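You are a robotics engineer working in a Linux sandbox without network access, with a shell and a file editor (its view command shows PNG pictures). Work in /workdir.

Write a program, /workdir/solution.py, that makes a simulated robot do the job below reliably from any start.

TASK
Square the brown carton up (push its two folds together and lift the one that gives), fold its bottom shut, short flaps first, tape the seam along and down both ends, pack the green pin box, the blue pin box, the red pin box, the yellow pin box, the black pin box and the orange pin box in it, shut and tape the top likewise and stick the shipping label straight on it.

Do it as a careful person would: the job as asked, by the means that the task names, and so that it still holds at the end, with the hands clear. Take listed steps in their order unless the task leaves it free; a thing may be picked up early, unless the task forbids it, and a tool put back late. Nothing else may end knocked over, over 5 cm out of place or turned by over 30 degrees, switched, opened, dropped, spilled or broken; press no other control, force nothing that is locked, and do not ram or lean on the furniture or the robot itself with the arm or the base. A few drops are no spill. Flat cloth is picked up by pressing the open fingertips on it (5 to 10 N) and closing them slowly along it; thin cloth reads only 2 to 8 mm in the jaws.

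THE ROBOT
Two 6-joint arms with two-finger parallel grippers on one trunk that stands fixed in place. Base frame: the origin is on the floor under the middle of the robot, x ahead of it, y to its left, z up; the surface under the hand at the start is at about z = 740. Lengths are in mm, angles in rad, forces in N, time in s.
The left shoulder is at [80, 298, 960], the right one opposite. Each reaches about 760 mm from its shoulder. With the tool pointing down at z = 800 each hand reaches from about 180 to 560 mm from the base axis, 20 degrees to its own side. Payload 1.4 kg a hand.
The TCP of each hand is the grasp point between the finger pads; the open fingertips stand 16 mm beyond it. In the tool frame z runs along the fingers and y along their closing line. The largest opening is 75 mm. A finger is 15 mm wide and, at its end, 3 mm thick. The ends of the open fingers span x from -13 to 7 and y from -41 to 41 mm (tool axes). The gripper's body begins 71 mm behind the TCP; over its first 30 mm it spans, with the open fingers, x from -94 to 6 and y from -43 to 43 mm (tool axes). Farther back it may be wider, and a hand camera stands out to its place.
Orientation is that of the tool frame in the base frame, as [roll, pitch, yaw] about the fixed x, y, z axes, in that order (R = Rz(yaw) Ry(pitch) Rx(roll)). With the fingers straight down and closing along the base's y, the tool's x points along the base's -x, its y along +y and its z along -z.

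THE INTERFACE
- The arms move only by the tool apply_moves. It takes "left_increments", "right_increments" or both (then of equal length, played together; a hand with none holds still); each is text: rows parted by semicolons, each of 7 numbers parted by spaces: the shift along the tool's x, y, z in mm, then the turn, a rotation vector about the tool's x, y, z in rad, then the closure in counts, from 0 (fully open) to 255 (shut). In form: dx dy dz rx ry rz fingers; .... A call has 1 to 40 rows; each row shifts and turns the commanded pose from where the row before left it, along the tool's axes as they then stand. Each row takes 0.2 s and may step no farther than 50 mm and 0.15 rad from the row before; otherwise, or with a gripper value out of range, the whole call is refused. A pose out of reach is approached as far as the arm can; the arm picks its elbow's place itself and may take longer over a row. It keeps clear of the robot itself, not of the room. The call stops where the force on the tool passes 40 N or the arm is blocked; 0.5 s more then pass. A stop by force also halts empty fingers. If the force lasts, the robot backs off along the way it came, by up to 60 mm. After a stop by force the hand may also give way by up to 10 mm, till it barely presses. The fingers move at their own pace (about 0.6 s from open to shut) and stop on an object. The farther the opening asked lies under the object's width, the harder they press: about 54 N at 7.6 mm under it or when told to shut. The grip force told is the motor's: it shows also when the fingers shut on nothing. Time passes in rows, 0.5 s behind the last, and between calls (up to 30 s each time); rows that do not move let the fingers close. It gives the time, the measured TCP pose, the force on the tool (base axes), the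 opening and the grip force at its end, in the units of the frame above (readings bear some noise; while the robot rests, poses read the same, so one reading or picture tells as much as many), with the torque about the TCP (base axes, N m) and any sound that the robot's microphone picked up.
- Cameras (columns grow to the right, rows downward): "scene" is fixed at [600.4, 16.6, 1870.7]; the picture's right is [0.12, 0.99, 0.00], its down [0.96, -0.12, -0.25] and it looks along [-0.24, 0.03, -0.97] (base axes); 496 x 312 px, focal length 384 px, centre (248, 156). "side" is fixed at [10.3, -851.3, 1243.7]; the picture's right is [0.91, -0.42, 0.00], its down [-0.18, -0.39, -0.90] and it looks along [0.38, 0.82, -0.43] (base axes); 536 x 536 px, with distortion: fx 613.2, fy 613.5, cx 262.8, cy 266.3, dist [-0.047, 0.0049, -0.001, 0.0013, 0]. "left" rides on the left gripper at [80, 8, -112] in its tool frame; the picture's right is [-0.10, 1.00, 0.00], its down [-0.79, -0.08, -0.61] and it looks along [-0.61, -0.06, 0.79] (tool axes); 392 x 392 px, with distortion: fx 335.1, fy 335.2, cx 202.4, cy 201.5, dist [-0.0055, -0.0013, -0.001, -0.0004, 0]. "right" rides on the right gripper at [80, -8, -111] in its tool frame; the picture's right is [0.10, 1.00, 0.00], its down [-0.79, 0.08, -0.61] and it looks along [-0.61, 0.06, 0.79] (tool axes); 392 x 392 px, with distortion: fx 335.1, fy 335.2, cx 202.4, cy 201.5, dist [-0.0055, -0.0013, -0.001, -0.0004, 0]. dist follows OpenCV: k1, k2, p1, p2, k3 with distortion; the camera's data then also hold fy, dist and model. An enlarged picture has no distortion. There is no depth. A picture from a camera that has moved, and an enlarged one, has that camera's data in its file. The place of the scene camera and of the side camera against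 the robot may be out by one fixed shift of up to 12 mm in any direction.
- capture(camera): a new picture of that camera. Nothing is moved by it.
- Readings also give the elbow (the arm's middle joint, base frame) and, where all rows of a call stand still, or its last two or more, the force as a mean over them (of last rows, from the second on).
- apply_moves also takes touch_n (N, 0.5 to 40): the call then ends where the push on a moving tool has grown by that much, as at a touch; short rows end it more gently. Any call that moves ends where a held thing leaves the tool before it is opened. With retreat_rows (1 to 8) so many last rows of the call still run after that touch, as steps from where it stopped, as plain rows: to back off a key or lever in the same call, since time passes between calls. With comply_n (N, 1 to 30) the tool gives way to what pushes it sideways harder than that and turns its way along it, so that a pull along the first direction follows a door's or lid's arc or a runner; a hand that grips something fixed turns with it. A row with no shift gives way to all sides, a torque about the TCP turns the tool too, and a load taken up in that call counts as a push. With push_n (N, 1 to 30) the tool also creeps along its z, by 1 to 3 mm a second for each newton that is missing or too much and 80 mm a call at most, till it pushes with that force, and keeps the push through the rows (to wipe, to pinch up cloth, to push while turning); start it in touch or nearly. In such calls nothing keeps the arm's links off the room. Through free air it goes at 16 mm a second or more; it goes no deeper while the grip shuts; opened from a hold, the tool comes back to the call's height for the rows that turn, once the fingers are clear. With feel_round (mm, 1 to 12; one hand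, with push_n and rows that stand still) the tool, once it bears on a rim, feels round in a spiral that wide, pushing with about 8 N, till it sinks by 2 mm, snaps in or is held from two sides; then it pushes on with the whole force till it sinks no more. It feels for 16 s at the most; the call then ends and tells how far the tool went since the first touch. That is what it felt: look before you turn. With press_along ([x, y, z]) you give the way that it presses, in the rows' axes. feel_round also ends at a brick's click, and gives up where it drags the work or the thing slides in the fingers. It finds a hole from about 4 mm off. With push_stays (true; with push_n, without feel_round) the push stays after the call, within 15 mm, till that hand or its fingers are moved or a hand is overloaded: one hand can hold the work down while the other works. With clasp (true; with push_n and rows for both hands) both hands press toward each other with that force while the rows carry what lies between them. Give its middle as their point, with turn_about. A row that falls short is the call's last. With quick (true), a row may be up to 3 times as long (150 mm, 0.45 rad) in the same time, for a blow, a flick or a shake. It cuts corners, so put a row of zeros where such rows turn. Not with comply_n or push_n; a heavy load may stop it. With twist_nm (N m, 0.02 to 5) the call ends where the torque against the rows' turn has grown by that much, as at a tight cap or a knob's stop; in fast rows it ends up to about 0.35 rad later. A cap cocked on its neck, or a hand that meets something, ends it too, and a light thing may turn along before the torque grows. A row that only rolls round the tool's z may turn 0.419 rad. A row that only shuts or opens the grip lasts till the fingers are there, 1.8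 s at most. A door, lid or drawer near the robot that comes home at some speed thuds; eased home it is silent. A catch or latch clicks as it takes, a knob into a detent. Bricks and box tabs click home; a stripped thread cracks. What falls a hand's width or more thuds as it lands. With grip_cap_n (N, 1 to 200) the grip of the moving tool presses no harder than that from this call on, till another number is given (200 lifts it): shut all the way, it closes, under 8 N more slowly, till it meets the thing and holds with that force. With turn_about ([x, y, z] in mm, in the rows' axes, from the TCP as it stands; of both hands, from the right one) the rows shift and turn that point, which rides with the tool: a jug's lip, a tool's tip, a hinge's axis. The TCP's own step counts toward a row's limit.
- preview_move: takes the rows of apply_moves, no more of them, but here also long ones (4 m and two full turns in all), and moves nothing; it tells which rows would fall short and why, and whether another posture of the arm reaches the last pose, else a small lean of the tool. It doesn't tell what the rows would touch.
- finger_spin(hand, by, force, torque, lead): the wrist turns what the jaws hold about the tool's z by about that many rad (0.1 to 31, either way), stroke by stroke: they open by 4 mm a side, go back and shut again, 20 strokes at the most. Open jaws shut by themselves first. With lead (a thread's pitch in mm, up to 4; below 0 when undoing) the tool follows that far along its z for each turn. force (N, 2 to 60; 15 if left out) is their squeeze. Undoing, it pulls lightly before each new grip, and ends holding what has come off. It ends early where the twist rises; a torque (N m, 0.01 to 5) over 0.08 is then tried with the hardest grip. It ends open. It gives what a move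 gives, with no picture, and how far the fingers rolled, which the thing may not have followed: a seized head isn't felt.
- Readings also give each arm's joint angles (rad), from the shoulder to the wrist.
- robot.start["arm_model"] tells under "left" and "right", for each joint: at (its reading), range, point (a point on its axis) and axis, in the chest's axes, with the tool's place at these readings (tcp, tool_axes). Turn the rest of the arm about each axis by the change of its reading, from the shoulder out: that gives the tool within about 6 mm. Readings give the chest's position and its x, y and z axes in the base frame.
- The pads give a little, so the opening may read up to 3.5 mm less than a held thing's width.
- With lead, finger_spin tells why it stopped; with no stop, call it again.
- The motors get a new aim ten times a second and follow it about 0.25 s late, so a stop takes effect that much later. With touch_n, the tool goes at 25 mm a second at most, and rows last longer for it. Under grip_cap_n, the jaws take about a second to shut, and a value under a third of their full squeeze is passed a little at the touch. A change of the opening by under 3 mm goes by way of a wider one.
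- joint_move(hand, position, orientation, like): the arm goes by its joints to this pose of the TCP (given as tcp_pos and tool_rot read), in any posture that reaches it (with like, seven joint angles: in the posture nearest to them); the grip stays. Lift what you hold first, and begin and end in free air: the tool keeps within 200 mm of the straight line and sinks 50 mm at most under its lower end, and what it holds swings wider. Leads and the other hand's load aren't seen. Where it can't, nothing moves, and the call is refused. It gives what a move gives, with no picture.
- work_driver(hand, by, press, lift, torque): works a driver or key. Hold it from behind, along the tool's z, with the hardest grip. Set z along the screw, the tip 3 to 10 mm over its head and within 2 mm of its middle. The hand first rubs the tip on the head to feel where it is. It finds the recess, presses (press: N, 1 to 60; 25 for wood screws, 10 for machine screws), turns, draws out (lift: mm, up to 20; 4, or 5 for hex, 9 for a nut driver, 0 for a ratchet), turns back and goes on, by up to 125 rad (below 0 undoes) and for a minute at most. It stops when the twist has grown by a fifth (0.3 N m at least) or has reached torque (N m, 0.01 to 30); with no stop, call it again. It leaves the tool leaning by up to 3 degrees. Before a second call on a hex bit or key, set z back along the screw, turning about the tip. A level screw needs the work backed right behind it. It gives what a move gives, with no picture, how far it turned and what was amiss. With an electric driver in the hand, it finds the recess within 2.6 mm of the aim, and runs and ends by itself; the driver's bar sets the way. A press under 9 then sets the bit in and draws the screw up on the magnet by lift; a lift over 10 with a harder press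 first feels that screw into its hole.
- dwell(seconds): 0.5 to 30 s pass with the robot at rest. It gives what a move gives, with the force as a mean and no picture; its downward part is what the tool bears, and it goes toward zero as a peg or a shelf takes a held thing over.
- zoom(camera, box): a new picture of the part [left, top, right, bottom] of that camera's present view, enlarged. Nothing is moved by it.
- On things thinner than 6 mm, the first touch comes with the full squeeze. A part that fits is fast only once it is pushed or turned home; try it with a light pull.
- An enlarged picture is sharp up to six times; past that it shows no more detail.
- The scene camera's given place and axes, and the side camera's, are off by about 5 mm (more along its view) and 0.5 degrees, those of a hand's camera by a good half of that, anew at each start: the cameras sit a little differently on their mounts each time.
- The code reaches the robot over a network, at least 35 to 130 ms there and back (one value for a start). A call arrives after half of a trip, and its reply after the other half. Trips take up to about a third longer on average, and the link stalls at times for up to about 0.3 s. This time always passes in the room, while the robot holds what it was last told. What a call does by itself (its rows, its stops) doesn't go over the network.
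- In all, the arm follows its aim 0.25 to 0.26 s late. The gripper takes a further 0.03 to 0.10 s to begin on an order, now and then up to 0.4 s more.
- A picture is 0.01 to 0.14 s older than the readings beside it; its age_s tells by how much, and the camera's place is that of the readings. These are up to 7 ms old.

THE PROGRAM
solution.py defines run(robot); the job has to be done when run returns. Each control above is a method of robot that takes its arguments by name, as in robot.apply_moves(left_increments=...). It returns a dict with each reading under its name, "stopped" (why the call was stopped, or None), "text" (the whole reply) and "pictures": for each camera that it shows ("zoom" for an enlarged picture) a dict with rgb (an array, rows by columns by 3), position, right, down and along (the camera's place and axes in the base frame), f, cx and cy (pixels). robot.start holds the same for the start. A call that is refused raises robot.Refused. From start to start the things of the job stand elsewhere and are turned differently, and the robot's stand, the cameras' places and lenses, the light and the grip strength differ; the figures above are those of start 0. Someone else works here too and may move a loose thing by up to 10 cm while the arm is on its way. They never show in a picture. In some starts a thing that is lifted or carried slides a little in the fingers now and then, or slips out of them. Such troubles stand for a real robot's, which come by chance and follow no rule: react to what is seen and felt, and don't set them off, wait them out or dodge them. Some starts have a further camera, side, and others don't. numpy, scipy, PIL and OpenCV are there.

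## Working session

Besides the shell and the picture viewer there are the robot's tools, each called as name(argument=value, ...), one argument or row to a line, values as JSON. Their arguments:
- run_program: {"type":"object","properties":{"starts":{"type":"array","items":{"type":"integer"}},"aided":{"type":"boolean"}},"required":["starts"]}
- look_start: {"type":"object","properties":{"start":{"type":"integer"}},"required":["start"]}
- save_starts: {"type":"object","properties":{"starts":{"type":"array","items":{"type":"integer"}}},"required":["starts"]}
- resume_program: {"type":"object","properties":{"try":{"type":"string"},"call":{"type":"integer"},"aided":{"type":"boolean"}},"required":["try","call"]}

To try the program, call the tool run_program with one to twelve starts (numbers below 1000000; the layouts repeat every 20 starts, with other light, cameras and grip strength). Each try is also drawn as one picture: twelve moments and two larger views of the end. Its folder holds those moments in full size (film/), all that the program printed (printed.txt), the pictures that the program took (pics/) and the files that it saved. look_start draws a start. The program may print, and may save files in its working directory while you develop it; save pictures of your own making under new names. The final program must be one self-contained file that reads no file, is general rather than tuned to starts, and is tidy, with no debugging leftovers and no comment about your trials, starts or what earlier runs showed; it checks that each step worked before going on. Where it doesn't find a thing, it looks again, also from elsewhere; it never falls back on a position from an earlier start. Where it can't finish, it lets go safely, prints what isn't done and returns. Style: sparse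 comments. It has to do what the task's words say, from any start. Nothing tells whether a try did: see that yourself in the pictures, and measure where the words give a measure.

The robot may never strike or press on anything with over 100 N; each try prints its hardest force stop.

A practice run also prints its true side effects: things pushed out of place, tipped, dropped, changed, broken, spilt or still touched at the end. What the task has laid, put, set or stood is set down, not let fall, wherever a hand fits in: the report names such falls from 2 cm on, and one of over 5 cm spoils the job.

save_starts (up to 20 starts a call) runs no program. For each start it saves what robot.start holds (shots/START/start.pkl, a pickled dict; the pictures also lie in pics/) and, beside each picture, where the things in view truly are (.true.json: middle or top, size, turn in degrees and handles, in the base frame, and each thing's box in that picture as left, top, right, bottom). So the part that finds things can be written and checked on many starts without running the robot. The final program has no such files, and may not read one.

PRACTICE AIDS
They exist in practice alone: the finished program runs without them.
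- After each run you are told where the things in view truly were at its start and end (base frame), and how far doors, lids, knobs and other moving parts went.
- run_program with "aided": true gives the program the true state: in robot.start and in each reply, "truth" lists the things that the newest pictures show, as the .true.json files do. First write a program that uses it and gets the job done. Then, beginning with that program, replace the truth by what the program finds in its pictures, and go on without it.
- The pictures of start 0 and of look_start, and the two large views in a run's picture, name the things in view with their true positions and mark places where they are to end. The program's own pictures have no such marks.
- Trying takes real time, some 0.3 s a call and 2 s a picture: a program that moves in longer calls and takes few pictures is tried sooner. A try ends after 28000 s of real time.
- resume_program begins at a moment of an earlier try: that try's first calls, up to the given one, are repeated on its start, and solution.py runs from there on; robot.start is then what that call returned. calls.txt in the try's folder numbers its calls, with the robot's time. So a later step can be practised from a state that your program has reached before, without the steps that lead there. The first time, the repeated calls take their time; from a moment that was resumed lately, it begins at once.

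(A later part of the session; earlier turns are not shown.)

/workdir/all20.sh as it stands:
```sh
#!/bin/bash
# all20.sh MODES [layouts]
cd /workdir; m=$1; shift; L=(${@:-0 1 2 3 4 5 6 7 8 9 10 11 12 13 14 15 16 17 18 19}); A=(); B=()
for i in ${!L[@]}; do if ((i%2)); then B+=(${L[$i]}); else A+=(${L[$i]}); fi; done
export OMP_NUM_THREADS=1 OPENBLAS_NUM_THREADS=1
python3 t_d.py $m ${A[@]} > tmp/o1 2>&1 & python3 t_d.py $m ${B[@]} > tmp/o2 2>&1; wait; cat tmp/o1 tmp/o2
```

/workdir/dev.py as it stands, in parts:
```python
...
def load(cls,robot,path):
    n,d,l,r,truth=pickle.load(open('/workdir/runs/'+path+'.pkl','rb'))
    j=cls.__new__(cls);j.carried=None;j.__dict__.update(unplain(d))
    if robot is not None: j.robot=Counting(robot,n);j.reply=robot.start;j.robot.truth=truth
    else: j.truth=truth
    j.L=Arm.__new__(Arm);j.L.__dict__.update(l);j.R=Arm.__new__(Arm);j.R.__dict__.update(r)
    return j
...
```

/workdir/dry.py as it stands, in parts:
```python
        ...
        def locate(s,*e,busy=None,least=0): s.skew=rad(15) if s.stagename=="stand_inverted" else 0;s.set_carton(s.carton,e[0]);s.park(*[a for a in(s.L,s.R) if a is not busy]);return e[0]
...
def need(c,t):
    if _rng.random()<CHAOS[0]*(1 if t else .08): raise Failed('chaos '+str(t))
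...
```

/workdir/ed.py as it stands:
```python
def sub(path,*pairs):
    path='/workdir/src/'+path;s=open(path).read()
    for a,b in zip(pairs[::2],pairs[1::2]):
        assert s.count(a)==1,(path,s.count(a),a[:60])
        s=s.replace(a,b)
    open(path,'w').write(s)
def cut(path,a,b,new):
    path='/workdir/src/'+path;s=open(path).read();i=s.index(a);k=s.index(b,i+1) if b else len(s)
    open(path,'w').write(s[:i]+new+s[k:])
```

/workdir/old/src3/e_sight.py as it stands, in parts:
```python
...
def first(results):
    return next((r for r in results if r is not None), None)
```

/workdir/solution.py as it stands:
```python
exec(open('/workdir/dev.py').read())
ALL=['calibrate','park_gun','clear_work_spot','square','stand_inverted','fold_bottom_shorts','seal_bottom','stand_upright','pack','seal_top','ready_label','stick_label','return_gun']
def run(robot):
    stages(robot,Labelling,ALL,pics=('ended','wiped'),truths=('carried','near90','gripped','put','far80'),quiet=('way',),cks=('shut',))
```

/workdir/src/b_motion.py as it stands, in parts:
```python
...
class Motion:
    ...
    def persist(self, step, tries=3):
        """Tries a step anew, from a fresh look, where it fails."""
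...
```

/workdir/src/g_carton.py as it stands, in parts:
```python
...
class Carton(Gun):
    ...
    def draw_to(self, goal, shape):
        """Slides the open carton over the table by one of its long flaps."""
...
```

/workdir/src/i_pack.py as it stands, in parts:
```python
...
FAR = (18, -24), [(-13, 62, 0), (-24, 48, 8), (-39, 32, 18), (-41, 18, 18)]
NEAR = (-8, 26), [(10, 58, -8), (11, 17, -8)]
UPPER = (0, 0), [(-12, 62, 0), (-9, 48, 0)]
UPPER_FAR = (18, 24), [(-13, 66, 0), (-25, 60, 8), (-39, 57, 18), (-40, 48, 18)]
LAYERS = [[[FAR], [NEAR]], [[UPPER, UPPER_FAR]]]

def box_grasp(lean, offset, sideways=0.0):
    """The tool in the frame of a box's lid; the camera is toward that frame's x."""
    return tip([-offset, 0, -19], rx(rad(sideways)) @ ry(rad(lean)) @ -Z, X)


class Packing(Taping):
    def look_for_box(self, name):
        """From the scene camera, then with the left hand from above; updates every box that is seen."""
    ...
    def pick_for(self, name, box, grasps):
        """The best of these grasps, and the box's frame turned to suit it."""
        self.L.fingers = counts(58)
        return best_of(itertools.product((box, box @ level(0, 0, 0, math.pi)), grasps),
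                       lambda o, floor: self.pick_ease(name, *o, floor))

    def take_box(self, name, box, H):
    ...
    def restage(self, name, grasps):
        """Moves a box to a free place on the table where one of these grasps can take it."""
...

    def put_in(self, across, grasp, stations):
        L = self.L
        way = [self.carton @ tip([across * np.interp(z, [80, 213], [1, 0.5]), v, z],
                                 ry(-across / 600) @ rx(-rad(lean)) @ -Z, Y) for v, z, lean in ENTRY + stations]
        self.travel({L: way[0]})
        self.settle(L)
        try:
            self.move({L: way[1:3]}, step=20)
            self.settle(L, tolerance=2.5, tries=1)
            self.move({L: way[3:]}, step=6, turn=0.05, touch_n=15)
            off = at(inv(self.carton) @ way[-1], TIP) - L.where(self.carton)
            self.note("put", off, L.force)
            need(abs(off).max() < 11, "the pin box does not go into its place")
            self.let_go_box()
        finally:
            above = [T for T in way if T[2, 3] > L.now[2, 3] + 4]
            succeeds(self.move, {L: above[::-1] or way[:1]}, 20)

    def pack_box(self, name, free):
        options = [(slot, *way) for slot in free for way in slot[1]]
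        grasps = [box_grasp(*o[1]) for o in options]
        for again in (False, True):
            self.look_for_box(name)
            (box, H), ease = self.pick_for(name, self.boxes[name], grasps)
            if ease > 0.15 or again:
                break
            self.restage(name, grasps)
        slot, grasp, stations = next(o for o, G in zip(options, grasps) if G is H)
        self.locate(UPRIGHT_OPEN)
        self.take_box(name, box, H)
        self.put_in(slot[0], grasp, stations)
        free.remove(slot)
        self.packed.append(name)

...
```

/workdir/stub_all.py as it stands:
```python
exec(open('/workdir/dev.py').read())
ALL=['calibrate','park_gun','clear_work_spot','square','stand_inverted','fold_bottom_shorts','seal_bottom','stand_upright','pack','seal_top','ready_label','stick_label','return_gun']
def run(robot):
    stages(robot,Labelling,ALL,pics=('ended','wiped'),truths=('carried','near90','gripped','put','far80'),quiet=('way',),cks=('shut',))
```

```bash
cd /workdir && cp -r src bak/src_0505 && cat > tmp/e.py <<'EOF'
from ed import *
sub('i_pack.py','''NEAR = (-8, 26), [(10, 58, -8), (11, 17, -8)]''','''NEAR = (4, 26), [(1, 60, 4), (1, 21, 4)]''',
'''LAYERS = [[[FAR], [NEAR]], [[UPPER, UPPER_FAR]]]''','''ROW = [[FAR], [NEAR], [UPPER, UPPER_FAR]]''')
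cut('i_pack.py','    def pack_box(self, name, free):','@@END@@','''    def pack_box(self, name, rows, attempt):
        """rows: the places that are still free in each row of the carton, the next one first."""
        lower = max(map(len, rows.values())) > 1
        ready = [across for across, row in rows.items() if row and (len(row) > 1) == lower]
        options = [(across, *way) for across in (ready[attempt % len(ready):][:1] if attempt else ready) for way in rows[across][0]]
        grasps = [box_grasp(*o[1]) for o in options]
        for again in (False, True):
            self.look_for_box(name)
            (box, H), ease = self.pick_for(name, self.boxes[name], grasps)
            if ease > 0.15 or again:
                break
            self.restage(name, grasps)
        across, _, stations = next(o for o, G in zip(options, grasps) if G is H)
        self.locate(UPRIGHT_OPEN)
        self.take_box(name, box, H)
        self.put_in(across, stations, 11 + attempt)
        del rows[across][0]
        self.packed.append(name)

    def pack(self):
        self.draw_to(self.packing_spot, UPRIGHT_OPEN)
        rows = {across: list(ROW) for across in (30, -30)}
        for name in COLOURS:
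            self.persist(lambda attempt: self.pack_box(name, rows, attempt), 6)
''') if 0 else None
s=open('src/i_pack.py').read()
i=s.index('    def pack_box(self, name, free):')
s=s[:i]+'''    def pack_box(self, name, rows, attempt):
        """rows: the places that are still free in each row of the carton, the next one first."""
        lower = max(map(len, rows.values())) > 1
        ready = [across for across, row in rows.items() if row and (len(row) > 1) == lower]
        if attempt:
            ready = [ready[attempt % len(ready)]]
        options = [(across, *way) for across in ready for way in rows[across][0]]
        grasps = [box_grasp(*o[1]) for o in options]
        for again in (False, True):
            self.look_for_box(name)
            (box, H), ease = self.pick_for(name, self.boxes[name], grasps)
            if ease > 0.15 or again:
                break
            self.restage(name, grasps)
        across, _, stations = next(o for o, G in zip(options, grasps) if G is H)
        self.locate(UPRIGHT_OPEN)
        self.take_box(name, box, H)
        self.put_in(across, stations, 11 + attempt)
        del rows[across][0]
        self.packed.append(name)

    def pack(self):
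        self.draw_to(self.packing_spot, UPRIGHT_OPEN)
        rows = {across: list(ROW) for across in (30, -30)}
        for name in COLOURS:
            self.persist(lambda attempt: self.pack_box(name, rows, attempt), 6)
'''
s=s.replace("def put_in(self, across, grasp, stations):","def put_in(self, across, stations, tolerance):").replace("need(abs(off).max() < 11,","need(abs(off).max() < tolerance,")
open('src/i_pack.py','w').write(s)
EOF
PYTHONPATH=. python3 tmp/e.py; cat dry.py t_d.py; time ./all20.sh qbuptl | cut -c1-230
```

```text
# kinematic dry run: reports least joint margin and clearance per stage
exec(open('/workdir/dev.py').read())
import re
def dry(cls):
    class Dry(cls):
        def play(s,plans,**k):
            f=sys._getframe()
            while f.f_code.co_name in('play','move','travel','hold','grip','park','roll','succeeds'): f=f.f_back
            s.tag=f'{f.f_code.co_name}:{f.f_lineno}'
            for i in range(len(next(iter(plans.values())))):
                for a,p in plans.items():
                    a.cmd=p[i];q,m=ik(a.side,p[i]);bc=a.balls(q);s.rec(a.name[0]+':own',a.own_room(q)-3);s.rec(a.name[0]+':cmast',outside(bc[4:],[MAST])+8,'/%d'%(4+np.argmin([outside(b[None],[MAST]) for b in bc[4:]])) if outside(bc[4:],[MAST])<0 else '');a.q=q-a.give(q-a.give(q));a.read=fk(a.side,a.q);s.rec('m'+a.name[0],m,'/j%d'%(np.minimum(q-Q_LOW,Q_HIGH-q).argmin()+1) if m>min(np.minimum(q-Q_LOW,Q_HIGH-q))-1e-6 else '/far')
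                s.rows+=1
                if s.rows%2==0:
                    A,B=s.L.balls(),s.R.balls();D=np.linalg.norm(A[:,None,:3]-B[:,:3],axis=2)-A[:,3:]-B[:,3];s.rec('arms',D.min(),'/%d,%d'%np.unravel_index(D.argmin(),D.shape))
                    for a in plans:
                        b=a.balls()
                        for n,bs in {**s.blocks}.items():
                            bb=b[4:] if n not in('carton','table','gun')+tuple(COLOURS) else np.vstack([b[4:19],b[20:22],b[[24,27]]])
                            s.rec(a.name[0]+':'+n,outside(bb,bs))
            s.rows+=3
            for a in plans: a.gap=75*(1-a.fingers/255)
        def rec(s,k,v,x=''):
            if v<s.least.get(k,(1e9,))[0]: s.least[k]=(v,s.tag+x)
        def note(s,tag,*a,**k):
            if tag in('clasped','drawing'): s.blocks.pop('carton',0)
            if tag in s.show: s.out.append(f'{tag}'+re.sub(r'np.float64|(?<=\.\d\d)\d+| ','',str(a)))
        def settle(s,*a,**k): s.rows+=4
        def holds(s,*a): return True
        def gave_way(s,*a): return True
        def locate(s,*e,busy=None,least=0): s.skew=rad(15) if s.stagename=="stand_inverted" else 0;s.set_carton(s.carton,e[0]);s.park(*[a for a in(s.L,s.R) if a is not busy]);return e[0]
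        def clasping(s,*a): return True
        def lies_at(s,*a): return True
        def hand_view(s,*a): return s.scene
        def scene_view(s,*a): return s.scene
        def look_for_box(s,n):
            s.park(s.L)
            if n not in s.boxes: s.set_box(n,level(*s.on_table(-60,480),770))
        def look_for_flat(s,r): s.park(s.L,s.R);s.blocks['carton']=flat_blocks(s.carton)
        def look_for_gun(s): s.park(s.R)
        def stage(s,name,*a):
            s.stagename=name;s.least={};s.tag='';s.out=[];s.rows=0;t0=time.time()
            try: getattr(s,name)(*a)
            except Failed as e: print('gave up',name,e);s.withdraw(s.R,s.L)
            bad=[f'{k}={v:.2f}@{t}' if k in('ml','mr') else f'{k}={v:.0f}@{t}' for k,(v,t) in s.least.items() if v<{'ml':.06,'mr':.06,'arms':35}.get(k,3) and not(name in('fold_bottom_shorts','seal_bottom','seal_top','pack') and k.endswith(':carton'))]
            if bad or s.out: print('  ',name,f'{s.rows/5:.0f}s cpu{time.time()-t0:.0f}',*bad,*s.out)
    return Dry
def start(cls,k,show=()):
    j=lay(dry(cls),k);j.show=show;j.packed=[];j.carried=None;j.reply={"text":""}
    for a in(j.L,j.R): a.q=PARK.copy();a.cmd=a.read=a.last=fk(a.side,PARK)
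    return j
gun_stays=lambda *a:True
find_boxes=lambda *a:{}
fit_edges=lambda v,e,f,*a:(1,f)
_need=need
CHAOS=[0];_rng=np.random.default_rng(1)
def need(c,t):
    if _rng.random()<CHAOS[0]*(1 if t else .08): raise Failed('chaos '+str(t))
find_label=lambda *a:None
exec(open('dry.py').read())
for k in map(int,sys.argv[2:]):
    j=start(Labelling,k,('clasp',) if 'v' in sys.argv[1] else ());j.gun_home=j.gun;j.plan_spots();print(k,j.leaflet[:2,3],fmt(j.work_spot));m=sys.argv[1];CHAOS[0]=.09*('x' in m)
    j.gun_spot=j.parking_spot(j.squaring_spot(6));j.stage('move_gun',j.gun_spot);j.carton=j.squaring_spot();j.stage('clear_work_spot')
    if 'q' in m: j.stage('square');j.stage('stand_inverted');j.stage('fold_bottom_shorts')
    if 'b' in m: j.set_carton(j.standing_spot,CREASED);j.stage('seal_bottom')
    if 'u' in m: j.carton=j.work_spot;j.stage('stand_upright')
    if 'p' in m: j.carton=j.middle_spot;j.stage('pack')
    if 't' in m: j.set_carton(j.packing_spot,UPRIGHT_OPEN);j.stage('seal_top')
    if 'l' in m: j.carton=j.work_spot;j.look_for_label=lambda:j.park(j.R);j.stage('ready_label');j.stage('stick_label');j.stage('return_gun')
0 [588.7  40.3] <380,-110,740|39.0>
Traceback (most recent call last):
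  File "/workdir/src/b_motion.py", line 281, in resume
    self.took(self.robot.joint_move(hand=arm.name, position=list(T[:3, 3]),
              ^^^^^^^^^^^^^^^^^^^^^
AttributeError: 'Fake' object has no attribute 'joint_move'

During handling of the above exception, another exception occurred:

Traceback (most recent call last):
  File "/workdir/t_d.py", line 4, in <module>
    j.gun_spot=j.parking_spot(j.squaring_spot(6));j.stage('move_gun',j.gun_spot);j.carton=j.squaring_spot();j.stage('clear_work_spot')
                                                  ~~~~~~~^^^^^^^^^^^^^^^^^^^^^^^
  File "<string>", line 43, in stage
  File "/workdir/src/f_gun.py", line 195, in move_gun
    self.persist(step, 4)
    ~~~~~~~~~~~~^^^^^^^^^
  File "/workdir/src/b_motion.py", line 317, in persist
    return step(attempt)
  File "/workdir/src/f_gun.py", line 188, in step
    self.take_gun(PLAIN_GRASPS, [G])
    ~~~~~~~~~~~~~^^^^^^^^^^^^^^^^^^^
  File "/workdir/src/f_gun.py", line 147, in take_gun
    H = self.grasp = self.grip_gun(grasps, bound_for)
                     ~~~~~~~~~~~~~^^^^^^^^^^^^^^^^^^^
  File "/workdir/src/f_gun.py", line 112, in grip_gun
    self.travel({R: shifted(T, 80 * Z)})
    ~~~~~~~~~~~^^^^^^^^^^^^^^^^^^^^^^^^^
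  File "/workdir/src/b_motion.py", line 264, in travel
    self.resume(arm)
    ~~~~~~~~~~~^^^^^
  File "/workdir/src/b_motion.py", line 284, in resume
    except self.robot.Refused:
           ^^^^^^^^^^^^^^^^^^
AttributeError: 'Fake' object has no attribute 'Refused'
1 [583.    5.1] <380,-110,740|39.0>
Traceback (most recent call last):
  File "/workdir/src/b_motion.py", line 281, in resume
    self.took(self.robot.joint_move(hand=arm.name, position=list(T[:3, 3]),
              ^^^^^^^^^^^^^^^^^^^^^
AttributeError: 'Fake' object has no attribute 'joint_move'

During handling of the above exception, another exception occurred:

Traceback (most recent call last):
  File "/workdir/t_d.py", line 4, in <module>
    j.gun_spot=j.parking_spot(j.squaring_spot(6));j.stage('move_gun',j.gun_spot);j.carton=j.squaring_spot();j.stage('clear_work_spot')
                                                  ~~~~~~~^^^^^^^^^^^^^^^^^^^^^^^
  File "<string>", line 43, in stage
  File "/workdir/src/f_gun.py", line 195, in move_gun
    self.persist(step, 4)
    ~~~~~~~~~~~~^^^^^^^^^
  File "/workdir/src/b_motion.py", line 317, in persist
    return step(attempt)
  File "/workdir/src/f_gun.py", line 188, in step
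    self.take_gun(PLAIN_GRASPS, [G])
    ~~~~~~~~~~~~~^^^^^^^^^^^^^^^^^^^
  File "/workdir/src/f_gun.py", line 147, in take_gun
    H = self.grasp = self.grip_gun(grasps, bound_for)
                     ~~~~~~~~~~~~~^^^^^^^^^^^^^^^^^^^
  File "/workdir/src/f_gun.py", line 112, in grip_gun
    self.travel({R: shifted(T, 80 * Z)})
    ~~~~~~~~~~~^^^^^^^^^^^^^^^^^^^^^^^^^
  File "/workdir/src/b_motion.py", line 264, in travel
    self.resume(arm)
    ~~~~~~~~~~~^^^^^
  File "/workdir/src/b_motion.py", line 284, in resume
    except self.robot.Refused:
           ^^^^^^^^^^^^^^^^^^
AttributeError: 'Fake' object has no attribute 'Refused'
real	0m6.398s
user	0m10.521s
sys	0m0.399s
```

```bash
cd /workdir && sed -i 's/a.q=PARK.copy();a.cmd=a.read=a.last=fk(a.side,PARK)/a.q=PARK.copy();a.cmd=a.read=a.last=fk(a.side,PARK);a.lost=False/' dry.py && sed -i "s/j=cls.__new__(cls);j.carried=None;j.__dict__.update(unplain(d))/j=cls.__new__(cls);j.carried=None;j.taping_grasp=gun_grasp(20,1);j.__dict__.update(unplain(d))/" dev.py && time ./all20.sh qbuptl > tmp/dry_all.txt; cut -c1-210 tmp/dry_all.txt
```

```text
0 [588.7  40.3] <380,-110,740|39.0>
   fold_bottom_shorts 39s cpu1 arms=23@crease_shorts:494/14,14
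   seal_bottom 166s cpu3 arms=32@end_strip:115/21,32 r:gun=-6@grip_gun:125
   seal_top 186s cpu3 arms=-15@shut_top:579/24,27 l:table=2@tape:130 r:gun=-6@grip_gun:125
   stick_label 66s cpu1 r:label=-4@take_label:47
2 [475. -18.] <341,-157,740|29.9>
   move_gun 38s cpu1 r:gun=-5@slide_gun:135 r:label=3@lay_gun:156
   fold_bottom_shorts 38s cpu1 arms=20@crease_shorts:494/14,14
   seal_bottom 165s cpu3 arms=31@end_strip:100/5,28 r:label=-1@take_gun:150 r:gun=2@grip_gun:123
   seal_top 190s cpu4 arms=-8@shut_top:579/24,27 r:own=3@shut_longs:624 r:label=-3@take_gun:150
   stick_label 69s cpu1 r:label=-4@take_label:47
4 [471.  -64.9] <337,-160,740|29.0>
   square 66s cpu2 l:red=-5@open_flat:164
   fold_bottom_shorts 39s cpu1 arms=19@crease_shorts:494/14,14
   seal_bottom 164s cpu3 arms=21@end_strip:103/21,32
   stand_upright 81s cpu4 l:green=3@carry:262
   pack 257s cpu3 l:own=1@take_box:63
   seal_top 190s cpu3 arms=-8@shut_top:579/24,27 r:own=-2@shut_longs:624
   stick_label 69s cpu1 r:label=-4@take_label:47
6 [ 487.4 -137.2] <353,-146,740|32.6>
   square 74s cpu2 l:green=2@open_flat:164
   fold_bottom_shorts 39s cpu1 arms=22@crease_shorts:494/14,14
   seal_bottom 165s cpu3 arms=32@end_strip:103/5,28 r:gun=-0@let_go_gun:165
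   stand_upright 81s cpu7 l:blue=3@carry:262
   seal_top 186s cpu4 arms=-8@shut_top:579/24,27
   stick_label 68s cpu1 r:label=-7@take_label:47
8 [595.   32.8] <380,-110,740|39.0>
   square 65s cpu2 l:green=-3@open_flat:164
   fold_bottom_shorts 39s cpu1 arms=27@crease_shorts:494/14,14
   seal_bottom 166s cpu3 arms=32@end_strip:115/21,32 r:gun=-6@grip_gun:125
   seal_top 183s cpu3 arms=-8@shut_top:579/24,27 l:table=2@tape:130 r:gun=-6@let_go_gun:165
   stick_label 70s cpu1 r:label=-4@take_label:47
10 [487.  -98.2] <353,-147,740|32.5>
   fold_bottom_shorts 39s cpu1 arms=22@crease_shorts:494/14,14
   seal_bottom 166s cpu4 arms=31@end_strip:103/5,28
   seal_top 190s cpu3 arms=-8@shut_top:579/24,27 r:gun=-0@let_go_gun:165
   stick_label 69s cpu1 r:label=-7@take_label:47
12 [540.4  82.7] <380,-110,740|39.0>
   fold_bottom_shorts 39s cpu1 arms=22@crease_shorts:494/14,14
   seal_bottom 166s cpu2 arms=32@end_strip:115/21,32 mr=0.05@lay_gun:155/j4 r:gun=-6@grip_gun:125
   seal_top 183s cpu2 arms=-15@shut_top:579/24,27 r:gun=-6@grip_gun:125
   stick_label 66s cpu1 r:label=-4@take_label:47
14 [490.  -37.1] <356,-144,740|33.2>
   square 66s cpu2 l:red=-0@open_flat:164
   fold_bottom_shorts 39s cpu1 arms=22@crease_shorts:494/14,14
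   seal_bottom 165s cpu2 arms=33@end_strip:100/5,28
   seal_top 187s cpu4 arms=-15@shut_top:579/24,27 r:gun=-1@grip_gun:123
   stick_label 67s cpu1 r:label=-4@take_label:47
16 [580.    4.4] <380,-110,740|39.0>
   move_gun 24s cpu0 r:feeder=-3@take_gun:150
   square 65s cpu2 ml=-0.04@break_in:210/far l:red=2@open_flat:164
   fold_bottom_shorts 39s cpu1 arms=22@crease_shorts:494/14,14
   seal_bottom 168s cpu3 arms=32@end_strip:115/21,32 r:gun=-6@grip_gun:125
   seal_top 188s cpu3 arms=-15@shut_top:579/24,27 l:table=2@tape:130 r:gun=-6@grip_gun:125
   stick_label 69s cpu1 r:label=-7@take_label:47
18 [591.2 -87.9] <380,-110,740|39.0>
   fold_bottom_shorts 39s cpu1 arms=24@crease_shorts:494/14,14
   seal_bottom 167s cpu2 arms=32@end_strip:115/21,32 r:gun=-6@grip_gun:125
   seal_top 185s cpu2 arms=-15@shut_top:579/24,27 l:table=2@tape:130 r:gun=-6@grip_gun:125
   stick_label 69s cpu1 r:label=-7@take_label:47
1 [583.    5.1] <380,-110,740|39.0>
   fold_bottom_shorts 39s cpu1 arms=22@crease_shorts:494/14,14
   seal_bottom 165s cpu3 arms=32@end_strip:115/21,32 r:gun=-6@grip_gun:125
   seal_top 183s cpu4 arms=-15@shut_top:579/24,27 r:gun=-6@grip_gun:125
   stick_label 67s cpu1 r:label=-7@take_label:47
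3 [545.2  28.6] <380,-110,740|39.0>
   square 66s cpu2 l:orange=-2@open_flat:164
   fold_bottom_shorts 39s cpu1 arms=22@crease_shorts:494/14,14
   seal_bottom 166s cpu3 arms=32@end_strip:115/21,32 r:gun=-6@grip_gun:125
   seal_top 179s cpu3 arms=-15@shut_top:579/24,27 r:gun=-6@grip_gun:125
   stick_label 68s cpu1 r:label=-4@take_label:47
5 [544.4  31.5] <380,-110,740|39.0>
   square 66s cpu2 l:orange=2@open_flat:164
   fold_bottom_shorts 39s cpu1 arms=22@crease_shorts:494/14,14
   seal_bottom 166s cpu2 arms=32@end_strip:115/21,32 r:gun=-6@grip_gun:125
   seal_top 179s cpu2 arms=-15@shut_top:579/24,27 r:gun=-6@grip_gun:125
   stick_label 68s cpu1 r:label=-4@take_label:47
7 [535.  -88.7] <380,-110,740|39.0>
   fold_bottom_shorts 39s cpu1 arms=22@crease_shorts:494/14,14
   seal_bottom 166s cpu2 arms=32@end_strip:115/21,32 r:gun=-6@grip_gun:125
   seal_top 181s cpu4 arms=-15@shut_top:579/24,27 r:gun=-6@grip_gun:125
   stick_label 67s cpu1 r:label=-7@take_label:47
9 [471.6  79.2] <338,-160,740|29.1>
   move_gun 42s cpu1 r:gun=-5@slide_gun:135
   fold_bottom_shorts 39s cpu1 arms=19@crease_shorts:494/14,14
   seal_bottom 163s cpu3 arms=21@end_strip:103/21,32 r:gun=3@let_go_gun:165
   stand_upright 78s cpu5 ml=0.00@carry:262/j4
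   seal_top 183s cpu4 arms=-8@shut_top:579/24,27 r:own=-1@shut_longs:624
   stick_label 68s cpu1 mr=0.00@lay_label:89/j4 r:label=-3@take_label:47 r:carton=3@lay_label:88
11 [580.  -43.5] <380,-110,740|39.0>
   move_gun 22s cpu0 r:wall=-14@take_gun:150
   square 66s cpu2 l:red=-4@open_flat:164
   fold_bottom_shorts 39s cpu1 arms=22@crease_shorts:494/14,14
   seal_bottom 166s cpu3 arms=32@end_strip:115/21,32 r:gun=-6@grip_gun:125
   seal_top 185s cpu3 arms=-15@shut_top:579/24,27 l:table=2@tape:130 r:gun=-6@grip_gun:125
   stick_label 68s cpu1 r:label=-4@take_label:47
   return_gun 22s cpu0 r:wall=-14@lay_gun:158
13 [520.   82.2] <380,-110,740|39.0>
   fold_bottom_shorts 39s cpu1 arms=22@crease_shorts:494/14,14
   seal_bottom 163s cpu2 r:gun=-6@grip_gun:125
   stand_upright 79s cpu3 mr=0.06@carry:270/j4
   seal_top 184s cpu3 arms=-15@shut_top:579/24,27 r:gun=-6@grip_gun:125
   stick_label 69s cpu1 r:label=-4@take_label:47
15 [ 491.4 -119.7] <357,-142,740|33.6>
   fold_bottom_shorts 39s cpu1 arms=22@crease_shorts:494/14,14
   seal_bottom 170s cpu2 arms=33@end_strip:100/5,28 r:gun=-1@let_go_gun:165
   seal_top 192s cpu3 arms=-15@shut_top:579/24,27 r:gun=-1@grip_gun:123
   stick_label 69s cpu1 r:label=-7@take_label:47
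17 [651.6 -32.2] <422,-80,740|47.0>
   square 65s cpu2 l:red=3@open_flat:164
   stand_inverted 30s cpu1 mr=0.05@tip_up:380/j4
   fold_bottom_shorts 37s cpu1 arms=27@crease_shorts:494/24,27
   seal_bottom 163s cpu2 r:gun=-6@let_go_gun:165
   seal_top 187s cpu3 arms=-15@shut_top:579/24,27 r:gun=-6@grip_gun:125
   stick_label 67s cpu1 r:label=-4@take_label:47
19 [580.   65.9] <380,-110,740|39.0>
   square 65s cpu2 l:green=-5@open_flat:164
   fold_bottom_shorts 39s cpu1 arms=22@crease_shorts:494/14,14
   seal_bottom 166s cpu2 arms=32@end_strip:115/21,32 r:gun=-6@grip_gun:125
   seal_top 183s cpu2 arms=-15@shut_top:579/24,27 r:gun=-6@grip_gun:125
   stick_label 67s cpu1 r:label=-4@take_label:47
real	4m0.806s
user	7m45.965s
sys	0m0.249s
```

```bash
cd /workdir && cp stub_all.py solution.py
```

```text
(no output)
```

run_program(
  starts=[40,42,44,46,49,50,51,53,54,55,56,59],
  aided=true,
)

```text
start 40: the program ran to its end; ended at 1128 s after 680 calls; force stops 0; side effects: none; picture: runs/059_start40/film.png
truly, at the start (base frame, mm): brown carton middle [435.0, 86.0, 742.0], turned -84.0 degrees; pin box middle [315.0, 317.0, 755.0], turned -93.0 degrees; brown carton inside top [393.0, 82.0, 823.0], turned -84.0 degrees; pin box middle [355.0, 459.0, 755.0], turned -163.0 degrees; pin box middle [396.0, 262.0, 755.0], turned -49.0 degrees; pin box middle [507.0, 438.0, 755.0], turned -114.0 degrees; pin box middle [525.0, 305.0, 755.0], turned -119.0 degrees; pin box middle [601.0, 437.0, 755.0], turned -71.0 degrees; shipping label middle [326.0, -472.0, 815.0], turned -85.0 degrees; brown carton front bottom flap middle [347.0, 78.0, 742.0], turned to 0.0 degrees (shut 90.0, open 0.0); brown carton left bottom flap middle [347.0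, 108.0, 748.0], turned to 0.0 degrees (shut 90.0, open 0.0); brown carton back bottom flap middle [362.0, -81.0, 751.0], turned to 0.0 degrees (shut 90.0, open 0.0); brown carton left wall middle [432.0, 116.0, 748.0], turned to 2.0 degrees (shut 90.0, open 0.0); brown carton back wall middle [451.0, -73.0, 751.0], turned to 178.0 degrees (shut 90.0, open 0.0); brown carton left top flap middle [516.0, 125.0, 748.0], turned to 0.0 degrees (shut 90.0, open 0.0); brown carton front top flap middle [523.0, 95.0, 742.0], turned to 0.0 degrees (shut 90.0, open 0.0)
truly, at the end (base frame, mm): brown carton middle [451.0, -35.0, 790.0], turned -87.0 degrees; pin box middle [407.0, -104.0, 762.0], turned 93.0 degrees; brown carton inside top [370.0, -39.0, 748.0], turned -87.0 degrees; pin box middle [399.0, -17.0, 761.0], turned 93.0 degrees; pin box middle [344.0, -107.0, 762.0], turned -88.0 degrees; pin box middle [336.0, -21.0, 761.0], turned 93.0 degrees; pin box middle [399.0, -50.0, 792.0], turned 94.0 degrees; pin box middle [339.0, -52.0, 792.0], turned 95.0 degrees; shipping label middle [340.0, -42.0, 840.0], turned 2.0 degrees; label feeder middle [352.0, -469.0, 777.0], turned -85.0 degrees
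truly, parts that move: brown carton front bottom flap turns from 90 (shut) to 0 (open) degrees: 0 at the start, -10.3 to 90.5 on the way, 90 at the end; brown carton left bottom flap turns from 90 (shut) to 0 (open) degrees: 0 at the start, 0 to 171.8 on the way, 89.7 at the end; brown carton back bottom flap turns from 90 (shut) to 0 (open) degrees: 0 at the start, -14.2 to 90.4 on the way, 90 at the end; brown carton left wall turns from 90 (shut) to 0 (open) degrees: 2 at the start, 2 to 135 on the way, 88.7 at the end; brown carton back wall turns from 90 (shut) to 0 (open) degrees: 178 at the start, 45 to 178 on the way, 91.3 at the end; brown carton left top flap turns from 90 (shut) to 0 (open) degrees: 0 at the start, -1.3 to 90.4 on the way, 89.8 at the end; brown carton front top flap turns from 90 (shut) to 0 (open) degrees: 0 at the start, -5.6 to 90.3 on the way, 90.1 at the end; brown carton back top flap turns from 90 (shut) to 0 (open) degrees: 0 at the start, -1.5 to 90.3 on the way, 90.1 at the end

start 42: the program ran to its end; ended at 1394 s after 840 calls; force stops 0; side effects: none; picture: runs/059_start42/film.png
truly, at the start (base frame, mm): brown carton middle [334.0, 56.0, 742.0], turned -86.0 degrees; pin box middle [253.0, 224.0, 755.0], turned -28.0 degrees; brown carton inside top [292.0, 53.0, 823.0], turned -86.0 degrees; pin box middle [357.0, 433.0, 755.0], turned -26.0 degrees; pin box middle [356.0, 272.0, 755.0], turned 175.0 degrees; pin box middle [234.0, 397.0, 755.0], turned 14.0 degrees; pin box middle [459.0, 280.0, 755.0], turned -33.0 degrees; pin box middle [470.0, 378.0, 755.0], turned 120.0 degrees; shipping label middle [402.0, -497.0, 815.0], turned -111.0 degrees; brown carton back bottom flap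 middle [256.0, -110.0, 751.0], turned to 0.0 degrees (shut 90.0, open 0.0); brown carton front bottom flap middle [245.0, 50.0, 742.0], turned to 0.0 degrees (shut 90.0, open 0.0); brown carton left bottom flap middle [247.0, 80.0, 748.0], turned to 0.0 degrees (shut 90.0, open 0.0); brown carton back wall middle [344.0, -104.0, 751.0], turned to 178.0 degrees (shut 90.0, open 0.0); brown carton left wall middle [332.0, 86.0, 748.0], turned to 2.0 degrees (shut 90.0, open 0.0); brown carton back top flap middle [433.0, -98.0, 751.0], turned to 0.0 degrees (shut 90.0, open 0.0); brown carton front top flap middle [422.0, 62.0, 742.0], turned to 0.0 degrees (shut 90.0, open 0.0)
truly, at the end (base frame, mm): brown carton middle [418.0, -42.0, 790.0], turned -89.0 degrees; pin box middle [370.0, -117.0, 762.0], turned -87.0 degrees; brown carton inside top [337.0, -44.0, 748.0], turned -89.0 degrees; pin box middle [368.0, -25.0, 761.0], turned -88.0 degrees; pin box middle [310.0, -120.0, 762.0], turned 92.0 degrees; pin box middle [306.0, -26.0, 761.0], turned -88.0 degrees; pin box middle [306.0, -45.0, 790.0], turned -88.0 degrees; pin box middle [367.0, -58.0, 792.0], turned 93.0 degrees; shipping label middle [301.0, -41.0, 841.0], turned 1.0 degrees; label feeder middle [426.0, -506.0, 777.0], turned -111.0 degrees; red tape gun middle [367.0, -330.0, 769.0], turned 1.0 degrees
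truly, parts that move: brown carton back bottom flap turns from 90 (shut) to 0 (open) degrees: 0 at the start, -16.1 to 90.5 on the way, 90 at the end; brown carton front bottom flap turns from 90 (shut) to 0 (open) degrees: 0 at the start, -9.2 to 90.5 on the way, 90 at the end; brown carton left bottom flap turns from 90 (shut) to 0 (open) degrees: 0 at the start, 0 to 165.2 on the way, 89.7 at the end; brown carton back wall turns from 90 (shut) to 0 (open) degrees: 178 at the start, 45 to 178 on the way, 91.7 at the end; brown carton left wall turns from 90 (shut) to 0 (open) degrees: 2 at the start, 2 to 135 on the way, 88.3 at the end; brown carton back top flap turns from 90 (shut) to 0 (open) degrees: 0 at the start, -1.4 to 90.3 on the way, 90 at the end; brown carton front top flap turns from 90 (shut) to 0 (open) degrees: 0 at the start, -3.4 to 90.3 on the way, 90 at the end; brown carton left top flap turns from 90 (shut) to 0 (open) degrees: 0 at the start, -1.4 to 90.8 on the way, 89.7 at the end

start 44: the program ran to its end; ended at 1777 s after 1001 calls; force stops 0; side effects: pk carton left top is still touched; pk carton front top is still touched; pk gun is still touched; pk carton back top is still touched; picture: runs/059_start44/film.png
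truly, at the start (base frame, mm): brown carton middle [304.0, -27.0, 742.0], turned -82.0 degrees; pin box middle [208.0, 188.0, 755.0], turned 95.0 degrees; brown carton inside top [262.0, -33.0, 823.0], turned -82.0 degrees; pin box middle [288.0, 354.0, 755.0], turned 60.0 degrees; pin box middle [316.0, 188.0, 755.0], turned 138.0 degrees; pin box middle [529.0, 259.0, 755.0], turned -24.0 degrees; pin box middle [435.0, 201.0, 755.0], turned -101.0 degrees; pin box middle [562.0, 366.0, 755.0], turned -151.0 degrees; shipping label middle [413.0, -562.0, 815.0], turned -109.0 degrees; brown carton left wall middle [300.0, 3.0, 748.0], turned to 2.0 degrees (shut 90.0, open 0.0); brown carton left bottom flap middle [215.0, -9.0, 748.0], turned to 0.0 degrees (shut 90.0, open 0.0); brown carton front bottom flap middle [216.0, -39.0, 742.0], turned to 0.0 degrees (shut 90.0, open 0.0); brown carton left top flap middle [384.0, 15.0, 748.0], turned to 0.0 degrees (shut 90.0, open 0.0); brown carton front top flap middle [392.0, -15.0, 742.0], turned to 0.0 degrees (shut 90.0, open 0.0); brown carton back wall middle [326.0, -185.0, 751.0], turned to 178.0 degrees (shut 90.0, open 0.0); brown carton back bottom flap middle [238.0, -198.0, 751.0], turned to 0.0 degrees (shut 90.0, open 0.0)
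truly, at the end (base frame, mm): brown carton middle [415.0, -121.0, 790.0], turned -59.0 degrees; pin box middle [354.0, -238.0, 762.0], turned 120.0 degrees; brown carton inside top [345.0, -163.0, 748.0], turned -59.0 degrees; pin box middle [407.0, -204.0, 762.0], turned -57.0 degrees; pin box middle [364.0, -133.0, 761.0], turned 123.0 degrees; pin box middle [313.0, -168.0, 761.0], turned -56.0 degrees; pin box middle [379.0, -158.0, 792.0], turned 123.0 degrees; pin box middle [329.0, -191.0, 792.0], turned 123.0 degrees; shipping label middle [413.0, -562.0, 815.0], turned -109.0 degrees; brown carton left top flap middle [311.0, -104.0, 834.0], turned to 90.0 degrees (shut 90.0, open 0.0); brown carton front top flap middle [380.0, -142.0, 838.0], turned to 90.3 degrees (shut 90.0, open 0.0); red tape gun middle [382.0, -219.0, 1000.0], turned -56.0 degrees; brown carton left wall middle [289.0, -70.0, 790.0], turned to 87.6 degrees (shut 90.0, open 0.0); brown carton back top flap middle [284.0, -207.0, 878.0], turned to 8.9 degrees (shut 90.0, open 0.0); brown carton left bottom flap middle [311.0, -104.0, 745.0], turned to 89.7 degrees (shut 90.0, open 0.0); brown carton back wall middle [278.0, -211.0, 790.0], turned to 92.4 degrees (shut 90.0, open 0.0)
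truly, parts that move: brown carton left wall turns from 90 (shut) to 0 (open) degrees: 2 at the start, 2 to 135 on the way, 87.6 at the end; brown carton left bottom flap turns from 90 (shut) to 0 (open) degrees: 0 at the start, 0 to 172 on the way, 89.7 at the end; brown carton front bottom flap turns from 90 (shut) to 0 (open) degrees: 0 at the start, -5.3 to 90.5 on the way, 90 at the end; brown carton left top flap turns from 90 (shut) to 0 (open) degrees: 0 at the start, -1.5 to 90 on the way, 90 at the end; brown carton front top flap turns from 90 (shut) to 0 (open) degrees: 0 at the start, -2.7 to 90.3 on the way, 90.3 at the end; brown carton back wall turns from 90 (shut) to 0 (open) degrees: 178 at the start, 45 to 178 on the way, 92.4 at the end; brown carton back bottom flap turns from 90 (shut) to 0 (open) degrees: 0 at the start, -16.8 to 90.5 on the way, 90 at the end; door lever turns from 0 (shut) to 40 (open) degrees: -0 at the start, -0 to -0 on the way, -0 at the end

start 46: the program ran to its end; ended at 1210 s after 759 calls; force stops 0; side effects: none; picture: runs/059_start46/film.png
truly, at the start (base frame, mm): brown carton middle [339.0, -93.0, 742.0], turned -90.0 degrees; pin box middle [318.0, 136.0, 755.0], turned 20.0 degrees; brown carton inside top [297.0, -93.0, 823.0], turned -90.0 degrees; pin box middle [225.0, 219.0, 755.0], turned -111.0 degrees; pin box middle [309.0, 316.0, 755.0], turned -179.0 degrees; pin box middle [521.0, 259.0, 755.0], turned 89.0 degrees; pin box middle [466.0, 135.0, 755.0], turned -159.0 degrees; pin box middle [334.0, 217.0, 755.0], turned 4.0 degrees; shipping label middle [307.0, -613.0, 815.0], turned -69.0 degrees; brown carton left wall middle [340.0, -63.0, 748.0], turned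 to 2.0 degrees (shut 90.0, open 0.0); brown carton left bottom flap middle [255.0, -63.0, 748.0], turned to 0.0 degrees (shut 90.0, open 0.0); brown carton front bottom flap middle [251.0, -93.0, 742.0], turned to 0.0 degrees (shut 90.0, open 0.0); brown carton left top flap middle [424.0, -63.0, 748.0], turned to 0.0 degrees (shut 90.0, open 0.0); brown carton front top flap middle [428.0, -94.0, 742.0], turned to 0.0 degrees (shut 90.0, open 0.0); brown carton back wall middle [339.0, -253.0, 751.0], turned to 178.0 degrees (shut 90.0, open 0.0); brown carton back bottom flap middle [250.0, -253.0, 751.0], turned to 0.0 degrees (shut 90.0, open 0.0)
truly, at the end (base frame, mm): brown carton middle [419.0, -39.0, 790.0], turned -88.0 degrees; pin box middle [375.0, -107.0, 762.0], turned -90.0 degrees; brown carton inside top [338.0, -42.0, 748.0], turned -88.0 degrees; pin box middle [313.0, -105.0, 762.0], turned -93.0 degrees; pin box middle [366.0, -21.0, 761.0], turned 92.0 degrees; pin box middle [303.0, -22.0, 761.0], turned 92.0 degrees; pin box middle [372.0, -56.0, 792.0], turned 92.0 degrees; pin box middle [309.0, -56.0, 792.0], turned -89.0 degrees; shipping label middle [308.0, -44.0, 841.0], turned 2.0 degrees; label feeder middle [332.0, -604.0, 777.0], turned -69.0 degrees; red tape gun middle [358.0, -431.0, 769.0], turned 2.0 degrees
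truly, parts that move: brown carton left wall turns from 90 (shut) to 0 (open) degrees: 2 at the start, 2 to 100.7 on the way, 89.8 at the end; brown carton left bottom flap turns from 90 (shut) to 0 (open) degrees: 0 at the start, 0 to 172 on the way, 89.7 at the end; brown carton front bottom flap turns from 90 (shut) to 0 (open) degrees: 0 at the start, -8.2 to 90.5 on the way, 90 at the end; brown carton left top flap turns from 90 (shut) to 0 (open) degrees: 0 at the start, -1.5 to 90 on the way, 89.7 at the end; brown carton front top flap turns from 90 (shut) to 0 (open) degrees: 0 at the start, -2.5 to 90.3 on the way, 90 at the end; brown carton back wall turns from 90 (shut) to 0 (open) degrees: 178 at the start, 45 to 178 on the way, 90.2 at the end; brown carton back bottom flap turns from 90 (shut) to 0 (open) degrees: 0 at the start, -13.1 to 90.4 on the way, 90 at the end; brown carton right bottom flap turns from 90 (shut) to 0 (open) degrees: -0 at the start, -0 to 166.5 on the way, 89.7 at the end

start 49: the program ran to its end; ended at 60 s after 42 calls; force stops 0; side effects: none; picture: runs/059_start49/film.png
truly, at the start (base frame, mm): brown carton middle [302.0, 130.0, 742.0], turned -90.0 degrees; pin box middle [315.0, 465.0, 755.0], turned -4.0 degrees; brown carton inside top [260.0, 130.0, 823.0], turned -90.0 degrees; pin box middle [385.0, 287.0, 755.0], turned 0.0 degrees; pin box middle [436.0, 457.0, 755.0], turned 110.0 degrees; pin box middle [298.0, 385.0, 755.0], turned 14.0 degrees; pin box middle [250.0, 300.0, 755.0], turned -20.0 degrees; pin box middle [521.0, 387.0, 755.0], turned -75.0 degrees; shipping label middle [246.0, -429.0, 815.0], turned -80.0 degrees; brown carton back wall middle [301.0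, -30.0, 751.0], turned to 178.0 degrees (shut 90.0, open 0.0); brown carton back bottom flap middle [212.0, -29.0, 751.0], turned to 0.0 degrees (shut 90.0, open 0.0); brown carton back top flap middle [390.0, -30.0, 751.0], turned to 0.0 degrees (shut 90.0, open 0.0); brown carton front bottom flap middle [213.0, 131.0, 742.0], turned to 0.0 degrees (shut 90.0, open 0.0); brown carton left wall middle [302.0, 160.0, 748.0], turned to 2.0 degrees (shut 90.0, open 0.0); brown carton left bottom flap middle [217.0, 161.0, 748.0], turned to 0.0 degrees (shut 90.0, open 0.0); brown carton front top flap middle [391.0, 130.0, 742.0], turned to 0.0 degrees (shut 90.0, open 0.0)
truly, at the end (base frame, mm): brown carton middle [302.0, 130.0, 742.0], turned -90.0 degrees; pin box middle [315.0, 465.0, 755.0], turned -4.0 degrees; brown carton inside top [260.0, 130.0, 823.0], turned -90.0 degrees; pin box middle [385.0, 287.0, 755.0], turned 0.0 degrees; pin box middle [436.0, 457.0, 755.0], turned 110.0 degrees; pin box middle [298.0, 385.0, 755.0], turned 14.0 degrees; pin box middle [250.0, 300.0, 755.0], turned -20.0 degrees; pin box middle [521.0, 387.0, 755.0], turned -75.0 degrees; shipping label middle [246.0, -429.0, 815.0], turned -80.0 degrees; carton leaflet middle [546.0, 79.0, 885.0], turned -87.0 degrees; brown carton left top flap middle [387.0, 160.0, 748.0], turned to 0.0 degrees (shut 90.0, open 0.0); brown carton front top flap middle [391.0, 130.0, 742.0], turned to 0.0 degrees (shut 90.0, open 0.0); label feeder middle [272.0, -425.0, 777.0], turned -80.0 degrees; brown carton left wall middle [302.0, 160.0, 748.0], turned to 2.0 degrees (shut 90.0, open 0.0); red tape gun middle [344.0, -235.0, 769.0], turned -3.0 degrees; brown carton back top flap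 middle [390.0, -30.0, 751.0], turned to 0.0 degrees (shut 90.0, open 0.0)
truly, parts that move: brown carton back wall turns from 90 (shut) to 0 (open) degrees: 178 at the start, 178 to 178 on the way, 178 at the end; brown carton back bottom flap turns from 90 (shut) to 0 (open) degrees: 0 at the start, 0 to 0 on the way, 0 at the end; brown carton back top flap turns from 90 (shut) to 0 (open) degrees: 0 at the start, 0 to 0 on the way, 0 at the end; brown carton front bottom flap turns from 90 (shut) to 0 (open) degrees: 0 at the start, 0 to 0 on the way, 0 at the end; brown carton left wall turns from 90 (shut) to 0 (open) degrees: 2 at the start, 2 to 2 on the way, 2 at the end; brown carton left bottom flap turns from 90 (shut) to 0 (open) degrees: 0 at the start, 0 to 0 on the way, 0 at the end; brown carton front top flap turns from 90 (shut) to 0 (open) degrees: 0 at the start, 0 to 0 on the way, 0 at the end; brown carton left top flap turns from 90 (shut) to 0 (open) degrees: 0 at the start, 0 to 0 on the way, 0 at the end

start 50: the program ran to its end; ended at 1161 s after 707 calls; force stops 0; side effects: none; picture: runs/059_start50/film.png
truly, at the start (base frame, mm): brown carton middle [257.0, -90.0, 742.0], turned -91.0 degrees; pin box middle [309.0, 196.0, 755.0], turned -140.0 degrees; brown carton inside top [215.0, -90.0, 823.0], turned -91.0 degrees; pin box middle [227.0, 318.0, 755.0], turned -71.0 degrees; pin box middle [266.0, 92.0, 755.0], turned 180.0 degrees; pin box middle [320.0, 297.0, 755.0], turned -46.0 degrees; pin box middle [427.0, 37.0, 755.0], turned 91.0 degrees; pin box middle [519.0, 273.0, 755.0], turned 84.0 degrees; shipping label middle [354.0, -628.0, 815.0], turned -90.0 degrees; brown carton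 left wall middle [257.0, -60.0, 748.0], turned to 2.0 degrees (shut 90.0, open 0.0); brown carton left bottom flap middle [172.0, -59.0, 748.0], turned to 0.0 degrees (shut 90.0, open 0.0); brown carton left top flap middle [342.0, -62.0, 748.0], turned to 0.0 degrees (shut 90.0, open 0.0); brown carton front top flap middle [346.0, -92.0, 742.0], turned to 0.0 degrees (shut 90.0, open 0.0); brown carton back wall middle [254.0, -250.0, 751.0], turned to 178.0 degrees (shut 90.0, open 0.0); brown carton back bottom flap middle [165.0, -249.0, 751.0], turned to 0.0 degrees (shut 90.0, open 0.0); brown carton back top flap middle [343.0, -252.0, 751.0], turned to 0.0 degrees (shut 90.0, open 0.0)
truly, at the end (base frame, mm): brown carton middle [417.0, -34.0, 790.0], turned -88.0 degrees; pin box middle [369.0, -104.0, 762.0], turned 93.0 degrees; brown carton inside top [335.0, -36.0, 748.0], turned -88.0 degrees; pin box middle [306.0, -107.0, 762.0], turned 91.0 degrees; pin box middle [302.0, -21.0, 761.0], turned -86.0 degrees; pin box middle [364.0, -52.0, 792.0], turned 93.0 degrees; pin box middle [304.0, -51.0, 792.0], turned 93.0 degrees; shipping label middle [302.0, -34.0, 841.0], turned 1.0 degrees; label feeder middle [380.0, -627.0, 777.0], turned -90.0 degrees; red tape gun middle [396.0, -445.0, 769.0], turned -13.0 degrees
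truly, parts that move: brown carton left wall turns from 90 (shut) to 0 (open) degrees: 2 at the start, 2 to 135 on the way, 87.7 at the end; brown carton left bottom flap turns from 90 (shut) to 0 (open) degrees: 0 at the start, 0 to 171.8 on the way, 89.7 at the end; brown carton left top flap turns from 90 (shut) to 0 (open) degrees: 0 at the start, -1.5 to 91.9 on the way, 89.7 at the end; brown carton front top flap turns from 90 (shut) to 0 (open) degrees: 0 at the start, -1.3 to 90.3 on the way, 90 at the end; brown carton back wall turns from 90 (shut) to 0 (open) degrees: 178 at the start, 45 to 178 on the way, 92.3 at the end; brown carton back bottom flap turns from 90 (shut) to 0 (open) degrees: 0 at the start, -16.4 to 90.4 on the way, 90 at the end; brown carton back top flap turns from 90 (shut) to 0 (open) degrees: 0 at the start, -1.4 to 90.3 on the way, 90 at the end; door lever turns from 0 (shut) to 40 (open) degrees: -0 at the start, -0 to -0 on the way, -0 at the end

start 51: the program ran to its end; ended at 1253 s after 747 calls; force stops 1, the hardest at 40 N; side effects: none; picture: runs/059_start51/film.png
truly, at the start (base frame, mm): brown carton middle [397.0, 26.0, 742.0], turned -92.0 degrees; pin box middle [357.0, 262.0, 755.0], turned 107.0 degrees; brown carton inside top [355.0, 27.0, 823.0], turned -92.0 degrees; pin box middle [337.0, 364.0, 755.0], turned 147.0 degrees; pin box middle [463.0, 238.0, 755.0], turned -167.0 degrees; pin box middle [574.0, 253.0, 755.0], turned -2.0 degrees; pin box middle [450.0, 342.0, 755.0], turned 161.0 degrees; pin box middle [510.0, 435.0, 755.0], turned 169.0 degrees; shipping label middle [418.0, -536.0, 815.0], turned -102.0 degrees; brown carton front bottom flap middle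 [308.0, 28.0, 742.0], turned to 0.0 degrees (shut 90.0, open 0.0); brown carton left bottom flap middle [313.0, 58.0, 748.0], turned to 0.0 degrees (shut 90.0, open 0.0); brown carton back bottom flap middle [304.0, -131.0, 751.0], turned to 0.0 degrees (shut 90.0, open 0.0); brown carton left wall middle [398.0, 56.0, 748.0], turned to 2.0 degrees (shut 90.0, open 0.0); brown carton back wall middle [393.0, -134.0, 751.0], turned to 178.0 degrees (shut 90.0, open 0.0); brown carton left top flap middle [483.0, 54.0, 748.0], turned to 0.0 degrees (shut 90.0, open 0.0); brown carton front top flap middle [486.0, 24.0, 742.0], turned to 0.0 degrees (shut 90.0, open 0.0)
truly, at the end (base frame, mm): brown carton middle [454.0, -37.0, 790.0], turned -87.0 degrees; pin box middle [409.0, -107.0, 762.0], turned 96.0 degrees; brown carton inside top [372.0, -42.0, 748.0], turned -87.0 degrees; pin box middle [404.0, -21.0, 761.0], turned 93.0 degrees; pin box middle [348.0, -113.0, 762.0], turned 94.0 degrees; pin box middle [340.0, -28.0, 761.0], turned -84.0 degrees; pin box middle [341.0, -56.0, 792.0], turned 94.0 degrees; pin box middle [402.0, -58.0, 792.0], turned 95.0 degrees; shipping label middle [336.0, -43.0, 840.0], turned 3.0 degrees; label feeder middle [443.0, -541.0, 777.0], turned -102.0 degrees
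truly, parts that move: brown carton front bottom flap turns from 90 (shut) to 0 (open) degrees: 0 at the start, -9.6 to 90.5 on the way, 90 at the end; brown carton left bottom flap turns from 90 (shut) to 0 (open) degrees: 0 at the start, 0 to 172 on the way, 89.7 at the end; brown carton back bottom flap turns from 90 (shut) to 0 (open) degrees: 0 at the start, -17.8 to 90.5 on the way, 90 at the end; brown carton left wall turns from 90 (shut) to 0 (open) degrees: 2 at the start, 2 to 135 on the way, 87.7 at the end; brown carton back wall turns from 90 (shut) to 0 (open) degrees: 178 at the start, 45 to 178 on the way, 92.3 at the end; brown carton left top flap turns from 90 (shut) to 0 (open) degrees: 0 at the start, -1.5 to 91.5 on the way, 89.7 at the end; brown carton front top flap turns from 90 (shut) to 0 (open) degrees: 0 at the start, -3.8 to 90.3 on the way, 90 at the end; brown carton back top flap turns from 90 (shut) to 0 (open) degrees: 0 at the start, -1.5 to 90.3 on the way, 90 at the end

start 53: the program ran to its end; ended at 669 s after 394 calls; force stops 0; side effects: none; picture: runs/059_start53/film.png
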